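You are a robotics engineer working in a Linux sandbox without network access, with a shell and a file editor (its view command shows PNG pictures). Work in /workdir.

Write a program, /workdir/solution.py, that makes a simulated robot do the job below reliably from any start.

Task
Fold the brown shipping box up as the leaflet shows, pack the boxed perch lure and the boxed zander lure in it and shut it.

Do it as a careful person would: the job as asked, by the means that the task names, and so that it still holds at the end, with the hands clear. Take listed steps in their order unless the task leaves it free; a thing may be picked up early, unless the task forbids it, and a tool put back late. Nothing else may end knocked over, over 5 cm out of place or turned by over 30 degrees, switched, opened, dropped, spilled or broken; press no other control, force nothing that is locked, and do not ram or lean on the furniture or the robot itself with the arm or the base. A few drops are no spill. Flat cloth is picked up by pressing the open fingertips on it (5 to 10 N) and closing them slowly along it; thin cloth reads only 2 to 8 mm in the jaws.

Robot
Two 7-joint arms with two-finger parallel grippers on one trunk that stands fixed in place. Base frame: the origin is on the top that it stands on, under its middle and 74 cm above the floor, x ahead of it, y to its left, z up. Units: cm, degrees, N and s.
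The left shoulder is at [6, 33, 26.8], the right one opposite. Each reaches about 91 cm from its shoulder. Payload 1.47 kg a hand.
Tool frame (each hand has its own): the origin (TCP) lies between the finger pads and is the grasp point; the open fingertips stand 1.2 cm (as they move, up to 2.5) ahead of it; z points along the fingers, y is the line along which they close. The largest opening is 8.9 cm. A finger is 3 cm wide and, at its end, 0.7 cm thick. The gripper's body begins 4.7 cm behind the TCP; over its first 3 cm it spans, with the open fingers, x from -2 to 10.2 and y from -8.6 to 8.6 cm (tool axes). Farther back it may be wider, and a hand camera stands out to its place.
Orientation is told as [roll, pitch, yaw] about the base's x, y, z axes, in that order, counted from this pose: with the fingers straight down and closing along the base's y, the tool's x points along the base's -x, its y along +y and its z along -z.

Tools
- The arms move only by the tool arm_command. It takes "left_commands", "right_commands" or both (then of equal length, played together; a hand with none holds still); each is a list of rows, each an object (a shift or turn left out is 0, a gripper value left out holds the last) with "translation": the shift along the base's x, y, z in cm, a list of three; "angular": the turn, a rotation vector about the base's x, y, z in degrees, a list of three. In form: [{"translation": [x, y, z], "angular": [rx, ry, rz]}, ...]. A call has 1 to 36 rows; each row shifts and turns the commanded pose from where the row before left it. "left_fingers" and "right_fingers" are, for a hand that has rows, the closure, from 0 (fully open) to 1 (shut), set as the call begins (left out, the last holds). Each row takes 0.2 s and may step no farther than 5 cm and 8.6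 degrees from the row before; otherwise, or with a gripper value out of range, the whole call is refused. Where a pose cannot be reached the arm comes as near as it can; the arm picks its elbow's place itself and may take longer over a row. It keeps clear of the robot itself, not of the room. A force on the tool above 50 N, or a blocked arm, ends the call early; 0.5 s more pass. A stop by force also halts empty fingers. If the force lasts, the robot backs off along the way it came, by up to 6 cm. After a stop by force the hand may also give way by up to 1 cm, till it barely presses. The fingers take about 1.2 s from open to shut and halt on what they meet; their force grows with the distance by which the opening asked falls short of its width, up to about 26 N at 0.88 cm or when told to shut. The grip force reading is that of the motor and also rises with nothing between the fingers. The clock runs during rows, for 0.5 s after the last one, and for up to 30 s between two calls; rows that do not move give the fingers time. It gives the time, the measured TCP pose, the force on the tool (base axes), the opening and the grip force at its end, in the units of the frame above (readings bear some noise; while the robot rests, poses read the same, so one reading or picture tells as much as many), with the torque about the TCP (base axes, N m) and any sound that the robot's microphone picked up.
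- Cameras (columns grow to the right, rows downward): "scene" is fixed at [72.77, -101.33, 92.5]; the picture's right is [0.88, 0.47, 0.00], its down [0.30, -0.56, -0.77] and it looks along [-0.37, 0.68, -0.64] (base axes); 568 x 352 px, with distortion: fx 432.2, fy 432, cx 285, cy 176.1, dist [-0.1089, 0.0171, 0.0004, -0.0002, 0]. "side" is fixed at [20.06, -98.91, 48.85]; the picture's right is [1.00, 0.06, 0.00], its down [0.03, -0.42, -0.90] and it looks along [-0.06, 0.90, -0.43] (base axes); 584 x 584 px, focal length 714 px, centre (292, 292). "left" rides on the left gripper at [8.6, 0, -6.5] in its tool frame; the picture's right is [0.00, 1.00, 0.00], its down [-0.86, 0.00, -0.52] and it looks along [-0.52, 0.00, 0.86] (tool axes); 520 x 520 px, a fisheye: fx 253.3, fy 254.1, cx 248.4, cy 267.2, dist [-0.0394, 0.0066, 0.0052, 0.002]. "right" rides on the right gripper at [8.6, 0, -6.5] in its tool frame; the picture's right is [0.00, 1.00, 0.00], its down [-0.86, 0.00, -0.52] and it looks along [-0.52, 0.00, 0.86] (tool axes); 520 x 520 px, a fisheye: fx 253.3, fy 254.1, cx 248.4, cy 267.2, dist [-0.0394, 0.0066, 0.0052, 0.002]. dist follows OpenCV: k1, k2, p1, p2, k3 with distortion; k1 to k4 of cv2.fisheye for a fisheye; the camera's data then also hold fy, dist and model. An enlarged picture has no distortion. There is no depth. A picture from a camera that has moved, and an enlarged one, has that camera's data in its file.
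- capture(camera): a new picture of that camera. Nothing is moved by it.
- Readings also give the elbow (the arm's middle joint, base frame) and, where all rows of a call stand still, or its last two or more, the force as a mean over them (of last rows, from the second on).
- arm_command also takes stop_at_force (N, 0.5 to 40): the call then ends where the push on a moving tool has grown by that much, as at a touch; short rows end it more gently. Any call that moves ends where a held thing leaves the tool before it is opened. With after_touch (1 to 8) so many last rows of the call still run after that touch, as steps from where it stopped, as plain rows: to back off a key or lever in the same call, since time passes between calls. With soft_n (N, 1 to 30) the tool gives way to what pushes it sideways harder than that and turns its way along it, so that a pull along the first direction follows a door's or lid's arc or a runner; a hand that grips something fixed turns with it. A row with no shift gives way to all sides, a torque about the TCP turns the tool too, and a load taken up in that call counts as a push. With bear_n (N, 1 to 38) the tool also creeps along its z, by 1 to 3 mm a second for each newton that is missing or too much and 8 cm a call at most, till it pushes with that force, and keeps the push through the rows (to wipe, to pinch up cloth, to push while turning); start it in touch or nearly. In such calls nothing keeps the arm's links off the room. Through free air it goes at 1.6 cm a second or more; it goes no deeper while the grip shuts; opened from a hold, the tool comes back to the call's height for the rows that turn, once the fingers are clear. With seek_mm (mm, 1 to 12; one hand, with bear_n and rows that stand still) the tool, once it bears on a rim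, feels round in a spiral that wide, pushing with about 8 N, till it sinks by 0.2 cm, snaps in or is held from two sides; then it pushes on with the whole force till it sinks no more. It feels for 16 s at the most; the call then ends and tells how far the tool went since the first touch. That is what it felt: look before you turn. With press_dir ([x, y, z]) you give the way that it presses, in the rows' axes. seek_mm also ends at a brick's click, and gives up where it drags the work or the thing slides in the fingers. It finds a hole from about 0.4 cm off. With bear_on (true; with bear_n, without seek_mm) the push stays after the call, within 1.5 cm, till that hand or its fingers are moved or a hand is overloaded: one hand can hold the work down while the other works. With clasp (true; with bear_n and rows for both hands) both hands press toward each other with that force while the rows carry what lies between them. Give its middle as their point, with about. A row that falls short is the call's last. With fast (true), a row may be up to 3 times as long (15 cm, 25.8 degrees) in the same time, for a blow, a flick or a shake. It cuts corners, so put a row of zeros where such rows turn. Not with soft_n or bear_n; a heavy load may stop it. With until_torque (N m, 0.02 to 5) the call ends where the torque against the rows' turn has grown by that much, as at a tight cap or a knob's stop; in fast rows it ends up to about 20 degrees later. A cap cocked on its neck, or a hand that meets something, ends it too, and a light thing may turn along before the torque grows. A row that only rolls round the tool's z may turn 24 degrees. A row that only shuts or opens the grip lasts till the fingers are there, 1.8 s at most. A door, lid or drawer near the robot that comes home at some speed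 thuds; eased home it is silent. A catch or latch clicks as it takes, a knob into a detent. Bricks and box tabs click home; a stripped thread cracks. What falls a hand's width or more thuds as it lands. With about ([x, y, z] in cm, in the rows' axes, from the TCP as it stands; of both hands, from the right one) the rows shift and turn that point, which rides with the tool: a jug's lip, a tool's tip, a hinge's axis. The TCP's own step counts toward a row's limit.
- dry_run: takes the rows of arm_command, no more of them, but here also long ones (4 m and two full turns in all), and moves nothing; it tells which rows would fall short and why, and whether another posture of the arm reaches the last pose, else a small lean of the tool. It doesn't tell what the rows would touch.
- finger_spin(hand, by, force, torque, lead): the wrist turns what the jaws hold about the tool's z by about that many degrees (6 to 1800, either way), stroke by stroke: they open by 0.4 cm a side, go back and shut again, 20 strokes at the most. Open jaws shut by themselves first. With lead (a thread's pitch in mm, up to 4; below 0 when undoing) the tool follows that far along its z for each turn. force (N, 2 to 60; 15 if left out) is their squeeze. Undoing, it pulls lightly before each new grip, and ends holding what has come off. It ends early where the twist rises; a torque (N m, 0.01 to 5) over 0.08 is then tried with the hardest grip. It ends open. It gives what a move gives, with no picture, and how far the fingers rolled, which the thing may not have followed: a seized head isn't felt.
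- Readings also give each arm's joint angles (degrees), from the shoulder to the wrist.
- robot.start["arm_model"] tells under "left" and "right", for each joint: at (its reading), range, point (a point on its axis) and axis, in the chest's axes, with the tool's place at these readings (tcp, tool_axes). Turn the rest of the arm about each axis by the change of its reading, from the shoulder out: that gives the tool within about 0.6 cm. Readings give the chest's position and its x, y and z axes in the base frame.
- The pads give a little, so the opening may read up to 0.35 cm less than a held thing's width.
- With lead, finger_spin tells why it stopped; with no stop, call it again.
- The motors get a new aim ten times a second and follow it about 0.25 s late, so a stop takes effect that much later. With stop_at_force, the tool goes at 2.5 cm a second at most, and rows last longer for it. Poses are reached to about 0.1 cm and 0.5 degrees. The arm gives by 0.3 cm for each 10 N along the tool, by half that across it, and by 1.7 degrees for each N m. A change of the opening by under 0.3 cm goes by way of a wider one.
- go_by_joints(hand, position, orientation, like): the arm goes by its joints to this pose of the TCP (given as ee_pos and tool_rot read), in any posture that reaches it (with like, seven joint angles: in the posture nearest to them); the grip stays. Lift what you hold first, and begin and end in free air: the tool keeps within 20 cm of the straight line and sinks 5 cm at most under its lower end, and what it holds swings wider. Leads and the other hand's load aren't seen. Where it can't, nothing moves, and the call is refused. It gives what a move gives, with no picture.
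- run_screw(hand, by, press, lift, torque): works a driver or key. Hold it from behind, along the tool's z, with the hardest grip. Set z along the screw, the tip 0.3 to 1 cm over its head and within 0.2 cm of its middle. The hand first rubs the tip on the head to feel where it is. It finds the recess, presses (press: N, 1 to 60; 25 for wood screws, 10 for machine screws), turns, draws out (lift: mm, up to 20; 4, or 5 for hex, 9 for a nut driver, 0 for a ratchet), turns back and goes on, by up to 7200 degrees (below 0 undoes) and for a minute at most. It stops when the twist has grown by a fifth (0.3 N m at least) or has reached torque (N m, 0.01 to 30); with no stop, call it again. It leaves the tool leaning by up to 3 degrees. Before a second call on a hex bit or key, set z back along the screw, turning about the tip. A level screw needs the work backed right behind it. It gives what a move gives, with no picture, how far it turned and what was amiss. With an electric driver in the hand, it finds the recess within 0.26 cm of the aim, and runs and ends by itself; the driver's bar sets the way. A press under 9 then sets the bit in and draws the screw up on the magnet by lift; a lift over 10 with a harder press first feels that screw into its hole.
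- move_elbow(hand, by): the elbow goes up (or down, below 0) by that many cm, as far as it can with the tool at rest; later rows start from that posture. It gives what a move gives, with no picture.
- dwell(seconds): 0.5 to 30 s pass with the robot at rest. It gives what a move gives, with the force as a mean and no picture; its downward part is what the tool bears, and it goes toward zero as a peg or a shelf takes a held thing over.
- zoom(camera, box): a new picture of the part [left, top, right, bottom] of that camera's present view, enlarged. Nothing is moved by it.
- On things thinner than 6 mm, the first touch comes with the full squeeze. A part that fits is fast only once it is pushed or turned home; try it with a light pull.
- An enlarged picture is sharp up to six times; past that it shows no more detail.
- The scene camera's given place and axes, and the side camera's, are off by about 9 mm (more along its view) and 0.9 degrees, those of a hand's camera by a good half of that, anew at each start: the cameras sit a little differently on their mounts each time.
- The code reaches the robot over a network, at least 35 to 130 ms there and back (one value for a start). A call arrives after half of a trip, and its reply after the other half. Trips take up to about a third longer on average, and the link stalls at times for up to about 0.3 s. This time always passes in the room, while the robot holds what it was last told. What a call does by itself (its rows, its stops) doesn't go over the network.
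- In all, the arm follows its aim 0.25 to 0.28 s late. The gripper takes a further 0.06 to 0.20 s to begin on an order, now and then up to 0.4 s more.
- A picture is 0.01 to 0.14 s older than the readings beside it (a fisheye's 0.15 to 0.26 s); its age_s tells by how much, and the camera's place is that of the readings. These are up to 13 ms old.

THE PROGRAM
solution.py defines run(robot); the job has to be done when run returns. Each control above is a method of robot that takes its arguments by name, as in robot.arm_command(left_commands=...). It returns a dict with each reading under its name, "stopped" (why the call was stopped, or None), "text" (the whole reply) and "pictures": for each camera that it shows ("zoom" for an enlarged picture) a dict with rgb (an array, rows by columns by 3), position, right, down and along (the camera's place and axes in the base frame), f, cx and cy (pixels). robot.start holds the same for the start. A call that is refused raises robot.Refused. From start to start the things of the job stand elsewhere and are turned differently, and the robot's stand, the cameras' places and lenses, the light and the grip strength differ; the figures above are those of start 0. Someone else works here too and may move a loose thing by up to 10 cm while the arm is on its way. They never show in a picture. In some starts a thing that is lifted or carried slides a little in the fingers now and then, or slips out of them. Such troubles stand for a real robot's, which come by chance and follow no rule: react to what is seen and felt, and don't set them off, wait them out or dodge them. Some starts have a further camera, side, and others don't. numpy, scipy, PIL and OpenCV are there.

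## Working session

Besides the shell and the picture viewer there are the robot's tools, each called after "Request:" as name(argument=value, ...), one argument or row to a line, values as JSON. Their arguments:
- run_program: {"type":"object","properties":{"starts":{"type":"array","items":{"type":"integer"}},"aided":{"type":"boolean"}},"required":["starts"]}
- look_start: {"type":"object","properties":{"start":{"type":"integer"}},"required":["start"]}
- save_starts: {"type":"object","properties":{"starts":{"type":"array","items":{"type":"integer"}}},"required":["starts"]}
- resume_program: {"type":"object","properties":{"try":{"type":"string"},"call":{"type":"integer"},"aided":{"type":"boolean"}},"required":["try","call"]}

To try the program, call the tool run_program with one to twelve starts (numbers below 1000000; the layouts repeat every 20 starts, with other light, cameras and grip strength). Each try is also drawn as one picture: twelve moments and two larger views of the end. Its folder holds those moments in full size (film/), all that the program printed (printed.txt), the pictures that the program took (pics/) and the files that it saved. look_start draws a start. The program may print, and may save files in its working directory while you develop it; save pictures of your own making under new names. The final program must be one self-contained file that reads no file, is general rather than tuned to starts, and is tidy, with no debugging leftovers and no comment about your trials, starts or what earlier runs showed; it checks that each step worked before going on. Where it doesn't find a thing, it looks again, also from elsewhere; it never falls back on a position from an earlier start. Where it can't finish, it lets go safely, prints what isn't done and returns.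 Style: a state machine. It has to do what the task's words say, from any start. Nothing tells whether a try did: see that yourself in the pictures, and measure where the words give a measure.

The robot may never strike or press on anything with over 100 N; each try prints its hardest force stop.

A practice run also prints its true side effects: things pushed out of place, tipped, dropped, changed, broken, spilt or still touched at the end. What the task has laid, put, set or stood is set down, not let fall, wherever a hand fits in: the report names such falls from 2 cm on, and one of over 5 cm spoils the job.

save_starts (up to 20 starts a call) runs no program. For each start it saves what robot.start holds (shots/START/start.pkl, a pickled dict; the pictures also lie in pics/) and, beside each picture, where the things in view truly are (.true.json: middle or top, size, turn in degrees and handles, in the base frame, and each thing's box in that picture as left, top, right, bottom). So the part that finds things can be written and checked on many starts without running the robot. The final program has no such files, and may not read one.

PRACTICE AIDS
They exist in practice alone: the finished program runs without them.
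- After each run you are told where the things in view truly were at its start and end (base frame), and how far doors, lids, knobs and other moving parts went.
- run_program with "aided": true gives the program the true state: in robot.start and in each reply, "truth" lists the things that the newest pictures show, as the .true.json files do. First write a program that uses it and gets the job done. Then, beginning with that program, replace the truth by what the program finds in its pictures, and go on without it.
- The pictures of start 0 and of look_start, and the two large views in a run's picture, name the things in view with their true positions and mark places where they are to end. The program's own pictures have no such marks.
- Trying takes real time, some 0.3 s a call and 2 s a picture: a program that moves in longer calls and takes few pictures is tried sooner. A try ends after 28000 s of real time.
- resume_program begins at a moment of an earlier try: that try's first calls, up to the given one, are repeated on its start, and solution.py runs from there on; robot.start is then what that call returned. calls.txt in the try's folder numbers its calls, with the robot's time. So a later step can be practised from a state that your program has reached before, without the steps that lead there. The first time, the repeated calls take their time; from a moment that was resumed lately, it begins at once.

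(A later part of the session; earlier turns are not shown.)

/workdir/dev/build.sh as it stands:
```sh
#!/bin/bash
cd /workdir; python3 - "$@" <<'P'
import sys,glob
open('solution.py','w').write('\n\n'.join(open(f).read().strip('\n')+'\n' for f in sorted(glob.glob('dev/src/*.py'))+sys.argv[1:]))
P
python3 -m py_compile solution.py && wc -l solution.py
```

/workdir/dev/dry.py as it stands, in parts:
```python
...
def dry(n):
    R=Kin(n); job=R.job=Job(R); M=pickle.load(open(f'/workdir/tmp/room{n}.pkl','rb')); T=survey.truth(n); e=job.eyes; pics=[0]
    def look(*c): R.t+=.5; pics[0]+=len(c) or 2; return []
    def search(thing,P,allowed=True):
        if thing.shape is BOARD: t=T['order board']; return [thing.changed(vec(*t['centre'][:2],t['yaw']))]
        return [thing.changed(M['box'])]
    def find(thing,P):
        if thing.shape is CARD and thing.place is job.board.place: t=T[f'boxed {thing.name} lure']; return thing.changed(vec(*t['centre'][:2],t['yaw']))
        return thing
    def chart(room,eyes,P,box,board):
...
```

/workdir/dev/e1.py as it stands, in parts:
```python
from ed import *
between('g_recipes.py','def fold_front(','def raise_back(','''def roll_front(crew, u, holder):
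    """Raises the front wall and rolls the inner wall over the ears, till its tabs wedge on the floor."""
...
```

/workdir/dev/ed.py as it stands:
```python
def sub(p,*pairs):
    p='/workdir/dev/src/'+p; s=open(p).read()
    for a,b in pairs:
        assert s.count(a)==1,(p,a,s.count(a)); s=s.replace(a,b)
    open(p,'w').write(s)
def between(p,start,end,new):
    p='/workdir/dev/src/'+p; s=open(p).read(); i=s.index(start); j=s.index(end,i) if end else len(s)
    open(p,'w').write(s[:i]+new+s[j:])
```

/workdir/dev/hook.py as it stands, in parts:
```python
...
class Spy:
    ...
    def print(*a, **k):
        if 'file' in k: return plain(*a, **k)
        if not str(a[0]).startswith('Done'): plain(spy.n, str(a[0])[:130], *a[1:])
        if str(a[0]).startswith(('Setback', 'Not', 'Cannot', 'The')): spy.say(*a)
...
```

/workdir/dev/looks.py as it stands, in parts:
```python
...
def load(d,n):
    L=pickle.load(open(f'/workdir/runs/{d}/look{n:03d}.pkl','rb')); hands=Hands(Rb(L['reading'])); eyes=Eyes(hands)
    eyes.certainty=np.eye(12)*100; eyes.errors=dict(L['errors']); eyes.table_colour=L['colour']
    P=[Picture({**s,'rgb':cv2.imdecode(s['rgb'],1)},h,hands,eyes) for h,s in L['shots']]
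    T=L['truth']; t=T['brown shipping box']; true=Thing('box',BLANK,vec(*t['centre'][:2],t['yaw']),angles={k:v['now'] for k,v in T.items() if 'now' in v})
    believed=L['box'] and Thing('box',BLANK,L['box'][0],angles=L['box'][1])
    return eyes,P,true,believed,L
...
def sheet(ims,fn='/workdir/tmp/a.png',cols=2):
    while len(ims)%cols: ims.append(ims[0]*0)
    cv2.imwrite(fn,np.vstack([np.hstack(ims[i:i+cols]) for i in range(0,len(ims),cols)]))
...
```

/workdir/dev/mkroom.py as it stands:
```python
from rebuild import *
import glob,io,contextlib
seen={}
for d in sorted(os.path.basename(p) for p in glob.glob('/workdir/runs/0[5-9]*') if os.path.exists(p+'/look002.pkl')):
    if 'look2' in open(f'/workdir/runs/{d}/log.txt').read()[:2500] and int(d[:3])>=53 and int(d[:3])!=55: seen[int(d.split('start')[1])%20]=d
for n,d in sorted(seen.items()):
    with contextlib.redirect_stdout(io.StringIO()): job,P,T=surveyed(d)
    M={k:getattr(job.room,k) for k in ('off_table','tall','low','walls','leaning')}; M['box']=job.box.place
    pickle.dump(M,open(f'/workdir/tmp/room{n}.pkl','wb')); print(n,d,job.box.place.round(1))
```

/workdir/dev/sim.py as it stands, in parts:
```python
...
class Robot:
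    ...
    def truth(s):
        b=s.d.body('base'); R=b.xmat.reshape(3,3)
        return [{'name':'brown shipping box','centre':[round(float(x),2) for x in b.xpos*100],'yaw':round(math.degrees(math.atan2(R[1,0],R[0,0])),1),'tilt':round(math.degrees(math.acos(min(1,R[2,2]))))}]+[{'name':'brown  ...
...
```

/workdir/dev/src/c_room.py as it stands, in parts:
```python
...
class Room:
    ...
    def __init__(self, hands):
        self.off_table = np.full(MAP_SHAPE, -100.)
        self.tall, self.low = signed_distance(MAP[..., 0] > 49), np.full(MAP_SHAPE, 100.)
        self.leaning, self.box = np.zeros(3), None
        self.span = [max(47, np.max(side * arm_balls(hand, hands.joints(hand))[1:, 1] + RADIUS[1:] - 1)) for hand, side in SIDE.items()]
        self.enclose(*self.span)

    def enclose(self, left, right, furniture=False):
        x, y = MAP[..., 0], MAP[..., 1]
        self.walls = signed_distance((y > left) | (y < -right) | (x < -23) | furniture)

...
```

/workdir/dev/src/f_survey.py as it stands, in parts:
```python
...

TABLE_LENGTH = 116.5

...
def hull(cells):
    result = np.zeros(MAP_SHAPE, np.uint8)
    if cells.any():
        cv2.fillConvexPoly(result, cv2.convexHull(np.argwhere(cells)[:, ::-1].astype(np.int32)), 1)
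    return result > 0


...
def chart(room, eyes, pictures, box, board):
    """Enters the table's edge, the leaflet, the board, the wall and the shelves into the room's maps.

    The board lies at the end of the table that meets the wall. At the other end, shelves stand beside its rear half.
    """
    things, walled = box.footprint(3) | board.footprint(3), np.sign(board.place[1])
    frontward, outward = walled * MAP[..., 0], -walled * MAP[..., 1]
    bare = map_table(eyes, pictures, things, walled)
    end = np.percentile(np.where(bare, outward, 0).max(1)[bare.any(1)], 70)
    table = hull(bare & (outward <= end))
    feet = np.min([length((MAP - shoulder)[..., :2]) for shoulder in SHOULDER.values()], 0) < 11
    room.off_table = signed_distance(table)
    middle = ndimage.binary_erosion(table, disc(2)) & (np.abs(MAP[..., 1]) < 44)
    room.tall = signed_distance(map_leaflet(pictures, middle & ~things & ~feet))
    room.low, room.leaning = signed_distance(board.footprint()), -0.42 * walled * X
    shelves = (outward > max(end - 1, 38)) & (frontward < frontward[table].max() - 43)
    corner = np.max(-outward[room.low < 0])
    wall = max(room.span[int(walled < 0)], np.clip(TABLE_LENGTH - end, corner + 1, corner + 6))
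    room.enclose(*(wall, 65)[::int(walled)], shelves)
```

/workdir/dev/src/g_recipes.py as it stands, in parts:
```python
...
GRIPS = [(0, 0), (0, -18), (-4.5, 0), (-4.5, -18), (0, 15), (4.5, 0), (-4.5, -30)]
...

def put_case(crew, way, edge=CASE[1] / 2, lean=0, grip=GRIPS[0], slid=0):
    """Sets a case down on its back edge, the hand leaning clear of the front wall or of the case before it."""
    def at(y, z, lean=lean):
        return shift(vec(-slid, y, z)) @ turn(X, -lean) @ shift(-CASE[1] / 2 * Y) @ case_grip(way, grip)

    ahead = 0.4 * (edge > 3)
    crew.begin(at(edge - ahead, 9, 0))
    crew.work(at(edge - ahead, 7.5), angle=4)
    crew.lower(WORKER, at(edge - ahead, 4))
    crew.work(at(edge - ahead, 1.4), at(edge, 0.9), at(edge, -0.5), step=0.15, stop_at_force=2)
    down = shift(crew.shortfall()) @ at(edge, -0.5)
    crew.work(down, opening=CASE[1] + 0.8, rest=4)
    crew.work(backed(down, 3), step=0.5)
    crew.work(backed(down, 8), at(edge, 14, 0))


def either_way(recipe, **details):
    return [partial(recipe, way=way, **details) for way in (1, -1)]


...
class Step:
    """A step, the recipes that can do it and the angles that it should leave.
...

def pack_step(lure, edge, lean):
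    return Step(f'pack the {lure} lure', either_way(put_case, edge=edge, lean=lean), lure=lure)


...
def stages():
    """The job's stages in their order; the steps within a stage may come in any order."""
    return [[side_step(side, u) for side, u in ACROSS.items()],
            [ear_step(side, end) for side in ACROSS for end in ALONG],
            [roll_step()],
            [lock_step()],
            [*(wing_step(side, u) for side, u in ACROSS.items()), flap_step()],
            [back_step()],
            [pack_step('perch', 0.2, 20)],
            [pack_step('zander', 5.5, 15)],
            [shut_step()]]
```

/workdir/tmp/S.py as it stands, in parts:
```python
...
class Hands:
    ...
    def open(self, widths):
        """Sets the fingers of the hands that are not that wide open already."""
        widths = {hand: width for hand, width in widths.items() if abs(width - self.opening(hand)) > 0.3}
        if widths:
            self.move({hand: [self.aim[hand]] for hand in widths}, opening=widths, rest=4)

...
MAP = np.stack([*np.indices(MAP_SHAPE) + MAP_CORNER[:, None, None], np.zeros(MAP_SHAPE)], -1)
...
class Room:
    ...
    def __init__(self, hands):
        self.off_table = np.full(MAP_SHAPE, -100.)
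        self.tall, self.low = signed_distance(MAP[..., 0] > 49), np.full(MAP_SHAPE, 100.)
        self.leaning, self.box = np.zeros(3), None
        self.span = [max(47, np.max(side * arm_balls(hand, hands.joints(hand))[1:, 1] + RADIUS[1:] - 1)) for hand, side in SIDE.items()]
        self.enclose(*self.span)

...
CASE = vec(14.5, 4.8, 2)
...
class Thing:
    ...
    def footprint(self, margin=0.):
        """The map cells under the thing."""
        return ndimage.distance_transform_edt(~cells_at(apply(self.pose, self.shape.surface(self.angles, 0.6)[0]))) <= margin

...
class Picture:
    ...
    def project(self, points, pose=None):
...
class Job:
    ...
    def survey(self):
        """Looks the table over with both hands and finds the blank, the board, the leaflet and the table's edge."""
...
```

```bash
cd /workdir/dev; cat > t_.py <<'E'
from looks import *
import json
for n in range(20):
    M=pickle.load(open(f'/workdir/tmp/room{n}.pkl','rb')); t=MAP[M['off_table']<0]; l=MAP[M['tall']<0]; T=survey.truth(n); k=T.get('shipping box leaflet')
    print(n,'table x',t[:,0].min(),t[:,0].max(),'y',t[:,1].min(),t[:,1].max(),'leaflet cells x',l[:,0].min() if len(l) else None,l[:,0].max() if len(l) else None,k and (k['centre'],k['yaw']))
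ims=[]
for d in ('066_start36','062_start25','059_start33'):
    e3=load(d,3)[0]
    e,P,true,bel,L=load(d,1); p=P[0]; p.eyes=e3
    ys=np.arange(-10,50,.15); xs=np.arange(30,90,.15)
    g=np.stack([*np.meshgrid(xs,ys[::-1]),np.zeros((len(ys),len(xs)))],-1)
    px,ah=p.project(g); im=cv2.remap(np.asarray(p.shot['rgb'])[:,:,::-1].copy(),px[...,0].astype('f4'),px[...,1].astype('f4'),1)
    im=np.clip(im*1.5,0,255).astype('u1')
    for x in range(30,90,5): c=int((x-30)/.15); cv2.line(im,(c,0),(c,15),(0,255,0)); cv2.putText(im,str(x),(c-6,27),0,.35,(0,255,0))
    ims.append(im)
sheet(ims,cols=3)
E
python3 t_.py
```

```text
0 table x -45.0 40.0 y -70.0 45.0 leaflet cells x -43.0 -9.0 None
1 table x -45.0 50.0 y -69.0 45.0 leaflet cells x -43.0 -4.0 None
2 table x -45.0 45.0 y -60.0 45.0 leaflet cells x -43.0 -9.0 None
3 table x -45.0 40.0 y -69.0 45.0 leaflet cells x -41.0 -8.0 None
4 table x -45.0 45.0 y -71.0 45.0 leaflet cells x -43.0 -9.0 None
5 table x -10.0 79.0 y -45.0 40.0 leaflet cells x 42.0 76.0 ([52.6, -19.9, 13.3], -91.0)
6 table x -45.0 45.0 y -90.0 45.0 leaflet cells x -43.0 -10.0 None
7 table x -45.0 45.0 y -65.0 45.0 leaflet cells x -43.0 -10.0 None
8 table x -45.0 40.0 y -60.0 45.0 leaflet cells x -43.0 -9.0 None
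9 table x -45.0 50.0 y -70.0 45.0 leaflet cells x -43.0 -7.0 None
10 table x -45.0 30.0 y -43.0 45.0 leaflet cells x -43.0 -25.0 None
11 table x -45.0 50.0 y -90.0 45.0 leaflet cells x -43.0 -6.0 None
12 table x -45.0 50.0 y -70.0 45.0 leaflet cells x -43.0 -6.0 None
13 table x -10.0 79.0 y -45.0 40.0 leaflet cells x 41.0 77.0 ([51.2, -25.3, 13.3], -91.0)
14 table x -45.0 35.0 y -45.0 45.0 leaflet cells x -42.0 -17.0 None
15 table x -45.0 50.0 y -50.0 45.0 leaflet cells x -41.0 -7.0 None
16 table x -10.0 79.0 y -45.0 40.0 leaflet cells x 41.0 77.0 ([51.6, -13.6, 13.3], -86.0)
17 table x -45.0 45.0 y -55.0 45.0 leaflet cells x -43.0 -8.0 None
18 table x -45.0 30.0 y -40.0 45.0 leaflet cells x -43.0 -20.0 None
19 table x -45.0 40.0 y -50.0 45.0 leaflet cells x -43.0 -15.0 None
```

View /workdir/tmp/a.png

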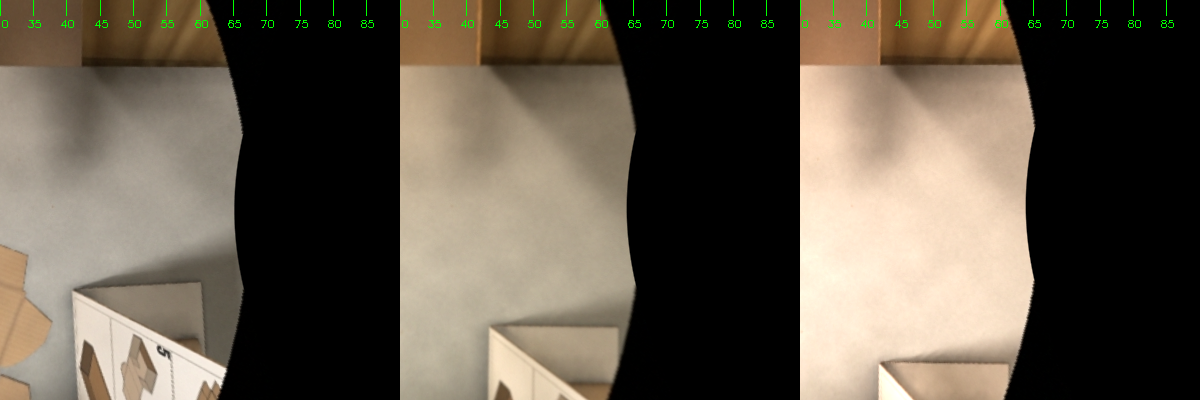

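```bash
cd /workdir/dev; cat > /tmp/e.py <<'E'
from ed import *
sub('f_survey.py',("TABLE_LENGTH = 116.5","# How far the walls are from the table's free end and free edge, less a margin.\nTABLE_LENGTH, TABLE_DEPTH = 116.5, 75"),
("""    shelves = (outward > max(end - 1, 38)) & (frontward < frontward[table].max() - 43)
""","""    rearward = frontward[table].max() - frontward
    shelves = (outward > max(end - 1, 38)) & (rearward > 43)
"""),
("room.enclose(*(wall, 65)[::int(walled)], shelves)","room.enclose(*(wall, 65)[::int(walled)], shelves | (rearward > TABLE_DEPTH))"),
("the board, the wall and the shelves","the board, the walls and the shelves"),
("that meets the wall. At","that meets a wall, and another wall runs along its rear. At"))
sub('c_room.py',("self.enclose(*self.span)","self.enclose(*self.span, MAP[..., 0] > 65)"),
("def enclose(self, left, right, furniture=False):","def enclose(self, left, right, blocked):"),("| furniture)","| blocked)"))
sub('g_recipes.py',("def put_case(crew, way, edge=CASE[1] / 2, lean=0, grip=GRIPS[0], slid=0):","def put_case(crew, way, edge=CASE[1] / 2, lean=0, ahead=0, grip=GRIPS[0], slid=0):"),
('''"""Sets a case down on its back edge, the hand leaning clear of the front wall or of the case before it."""''',
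'''"""Sets a case down on its back edge, the hand leaning clear of the front wall or of the case before it.

    It comes down `ahead` of its place, to miss the nearer wall.
    """'''),
("    ahead = 0.4 * (edge > 3)\n",""),
("""def pack_step(lure, edge, lean):
    return Step(f'pack the {lure} lure', either_way(put_case, edge=edge, lean=lean), lure=lure)""",
"""def pack_step(lure, **place):
    return Step(f'pack the {lure} lure', either_way(put_case, **place), lure=lure)"""),
("pack_step('perch', 0.2, 20)","pack_step('perch', edge=-0.4, lean=20, ahead=-0.6)"),("pack_step('zander', 5.5, 15)","pack_step('zander', edge=5.5, lean=15, ahead=0.4)"))
E
PYTHONPATH=. python3 /tmp/e.py; grep -n -A6 "^def chart" src/f_survey.py; python3 mkroom.py > /dev/null; (timeout 300 python3 dry.py 16 13 > /tmp/d1.txt 2>&1 &  timeout 300 python3 dry.py 5 1 > /tmp/d2.txt 2>&1; wait); cut -c1-700 /tmp/d1.txt /tmp/d2.txt; for r in ../runs/066*; do echo $r $(grep -c "has moved" $r/log.txt) $(grep -c "BIG" $r/log.txt); done
```

```text
42:def chart(room, eyes, pictures, box, board):
43-    """Enters the table's edge, the leaflet, the board, the walls and the shelves into the room's maps.
44-
45-    The board lies at the end of the table that meets a wall, and another wall runs along its rear. At the other end, shelves stand beside its rear half.
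46-    """
47-    things, walled = box.footprint(3) | board.footprint(3), np.sign(board.place[1])
48-    frontward, outward = walled * MAP[..., 0], -walled * MAP[..., 1]
16 cpu 66s robot 1041s calls 378 pics 118 rs:r! SLIDE:r!(18,3,99) ls:r rfei:l! lfei:r! SLIDE:l(24,9,169) lbei:r!! SLIDE:l!(24,-9,19) rbei:l! fwo:r! SLIDE:l(24,0,29) fw:r SLIDE:l(30,18,149) lw:r SLIDE:l(30,21,169) f:r SLIDE:l(12,-15,-91) rw:r SLIDE:r(27,-3,179) bw:r pick:r pl:r z60/1.6s pick:r zl:r z20/1.5s l:r <<The box is folded, packed and shut.>> 
     {}
   SHORT right [-170.6  -13.4   74.8  156.1 -153.6  -30.2  139.5] [-178.7  -11.7   83.4  156.1 -154.3  -27.6  140.5] [ 0.  0. -1.] [0. 0. 0.] 8 9
13 cpu 77s robot 1165s calls 427 pics 136 DRAG:l(18,-6,14) DRAG:l(21,0,14) rs:l SLIDE:l!(30,15,94) ls:r lbei:r SLIDE:l(27,9,164) lfei:l! SLIDE:l!(21,3,-6) rbei:l! rfei:r!! SLIDE:r(27,0,154) fwo:l fw:l SLIDE:l!(15,15,-106) rw:r lw:l SLIDE:l!(15,18,-146) SLIDE:l!(36,21,144) f:r SLIDE:l(24,0,-6) bw:l pick:r! pl:r! z13/0.5s pick:r! <<Setback: the right arm cannot go there.>> pick:r! zl:r! z13/2.1s SLIDE:r(27,-6,-176) l:r <<The box is folded, packed and shut.>> 
     {'joint': (-0.8, '-', True)}
5 cpu 73s robot 1082s calls 398 pics 122 rs:l! SLIDE:l!(21,6,86) ls:r lfei:r rfei:l! SLIDE:l(27,9,156) lbei:r! SLIDE:r(27,0,-4) rbei:l! SLIDE:r(30,3,156) fwo:l fw:l SLIDE:l(36,15,136) lw:r SLIDE:l(33,24,176) f:r SLIDE:r(18,18,-124) rw:r SLIDE:r(24,0,-174) bw:r pick:r! pl:r z38/1.1s pick:r! zl:r! z24/1.8s SLIDE:r(27,-6,-174) l:r <<The box is folded, packed and shut.>> 
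     {}
1 cpu 49s robot 986s calls 349 pics 114 DRAG:r(36,-15,80) ls:r rs:l rbei:l SLIDE:r(39,-12,90) lfei:r rfei:l SLIDE:r(42,-3,120) lbei:r fwo:l fw:l lw:r SLIDE:l(36,-27,-10) rw:r SLIDE:r(36,-27,-20) f:l SLIDE:l(33,-18,170) bw:r pick:r pl:r z13/0.7s SLIDE:r(42,-12,170) pick:r zl:r z12/0.0s l:r <<The box is folded, packed and shut.>> 
     {}
../runs/066_start24 0 1
../runs/066_start26 0 1
../runs/066_start27 0 0
../runs/066_start28 0 0
../runs/066_start29 0 0
../runs/066_start31 0 0
../runs/066_start32 0 1
../runs/066_start36 0 1
```

```bash
cd /workdir/dev; cat > /tmp/e.py <<'E'
from ed import *
sub('f_survey.py',("table = hull(bare & (outward <= end))","table = hull(bare & (outward <= end) | board.footprint())"),
("""    The board lies at the end of the table that meets a wall, and another wall runs along its rear. At the other end, shelves stand beside its rear half.
""","""    Walls run along the table's rear and along the end where the board lies. At the other end, shelves stand beside its rear half.
"""))
E
PYTHONPATH=. python3 /tmp/e.py; python3 mkroom.py > /dev/null; (timeout 300 python3 dry.py 16 14 > /tmp/d1.txt 2>&1 &  timeout 300 python3 dry.py 5 18 > /tmp/d2.txt 2>&1; wait); cut -c1-700 /tmp/d1.txt /tmp/d2.txt
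```

```text
16 cpu 60s robot 1041s calls 378 pics 118 rs:r! SLIDE:r!(18,3,99) ls:r rfei:l! lfei:r! SLIDE:l(24,9,169) lbei:r!! SLIDE:l!(24,-9,19) rbei:l! fwo:r! SLIDE:l(24,0,29) fw:r SLIDE:l(30,18,149) lw:r SLIDE:l(30,21,169) f:r SLIDE:l(12,-15,-91) rw:r SLIDE:r(27,-3,179) bw:r pick:r pl:r z20/1.0s pick:r zl:r z18/1.1s l:r <<The box is folded, packed and shut.>> 
     {}
14 cpu 70s robot 1114s calls 410 pics 130 DRAG:r(27,3,146) ls:r SLIDE:r(24,9,-104) rs:r SLIDE:r(27,6,56) rfei:l SLIDE:r(27,9,66) lfei:r SLIDE:l(24,-6,-64) lbei:l SLIDE:l(24,-3,-54) rbei:r SLIDE:r(27,0,26) fwo:r fw:r SLIDE:l(27,-15,-4) rw:l SLIDE:r(24,18,-164) f:r lw:l SLIDE:r(24,0,-174) bw:r pick:l! pl:l! z13/0.4s pick:l! zl:l! z13/0.4s SLIDE:l(27,-6,-174) l:r <<The box is folded, packed and shut.>> 
     {}
5 cpu 67s robot 1082s calls 398 pics 122 rs:l! SLIDE:l!(21,6,86) ls:r lfei:r rfei:l! SLIDE:l(27,9,156) lbei:r! SLIDE:r(27,0,-4) rbei:l! SLIDE:r(30,3,156) fwo:l fw:l SLIDE:l(36,15,136) lw:r SLIDE:l(33,24,176) f:r SLIDE:r(18,18,-124) rw:r SLIDE:r(24,0,-174) bw:r pick:r! pl:r z38/1.0s pick:r! zl:r! z24/2.0s SLIDE:r(27,-6,-174) l:r <<The box is folded, packed and shut.>> 
     {}
18 cpu 72s robot 1139s calls 414 pics 130 DRAG:l!(15,9,173) DRAG:r(24,0,173) ls:r SLIDE:l(24,-6,93) rs:l rfei:l SLIDE:r(24,0,103) lfei:r SLIDE:l(21,-9,-67) lbei:l SLIDE:l(24,-9,3) rbei:l!! SLIDE:r(24,6,3) fwo:r! fw:r!! SLIDE:l(18,-18,-17) rw:r SLIDE:l(18,6,-77) SLIDE:r(21,12,-157) lw:l f:r! SLIDE:r(24,0,-177) bw:r pick:l! pl:l! z13/0.5s pick:l! zl:l! z13/0.4s l:r! <<The box is folded, packed and shut.>> 
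     {}
```

```bash
cd /workdir; dev/build.sh dev/hook.py
```

```text
2254 solution.py
```

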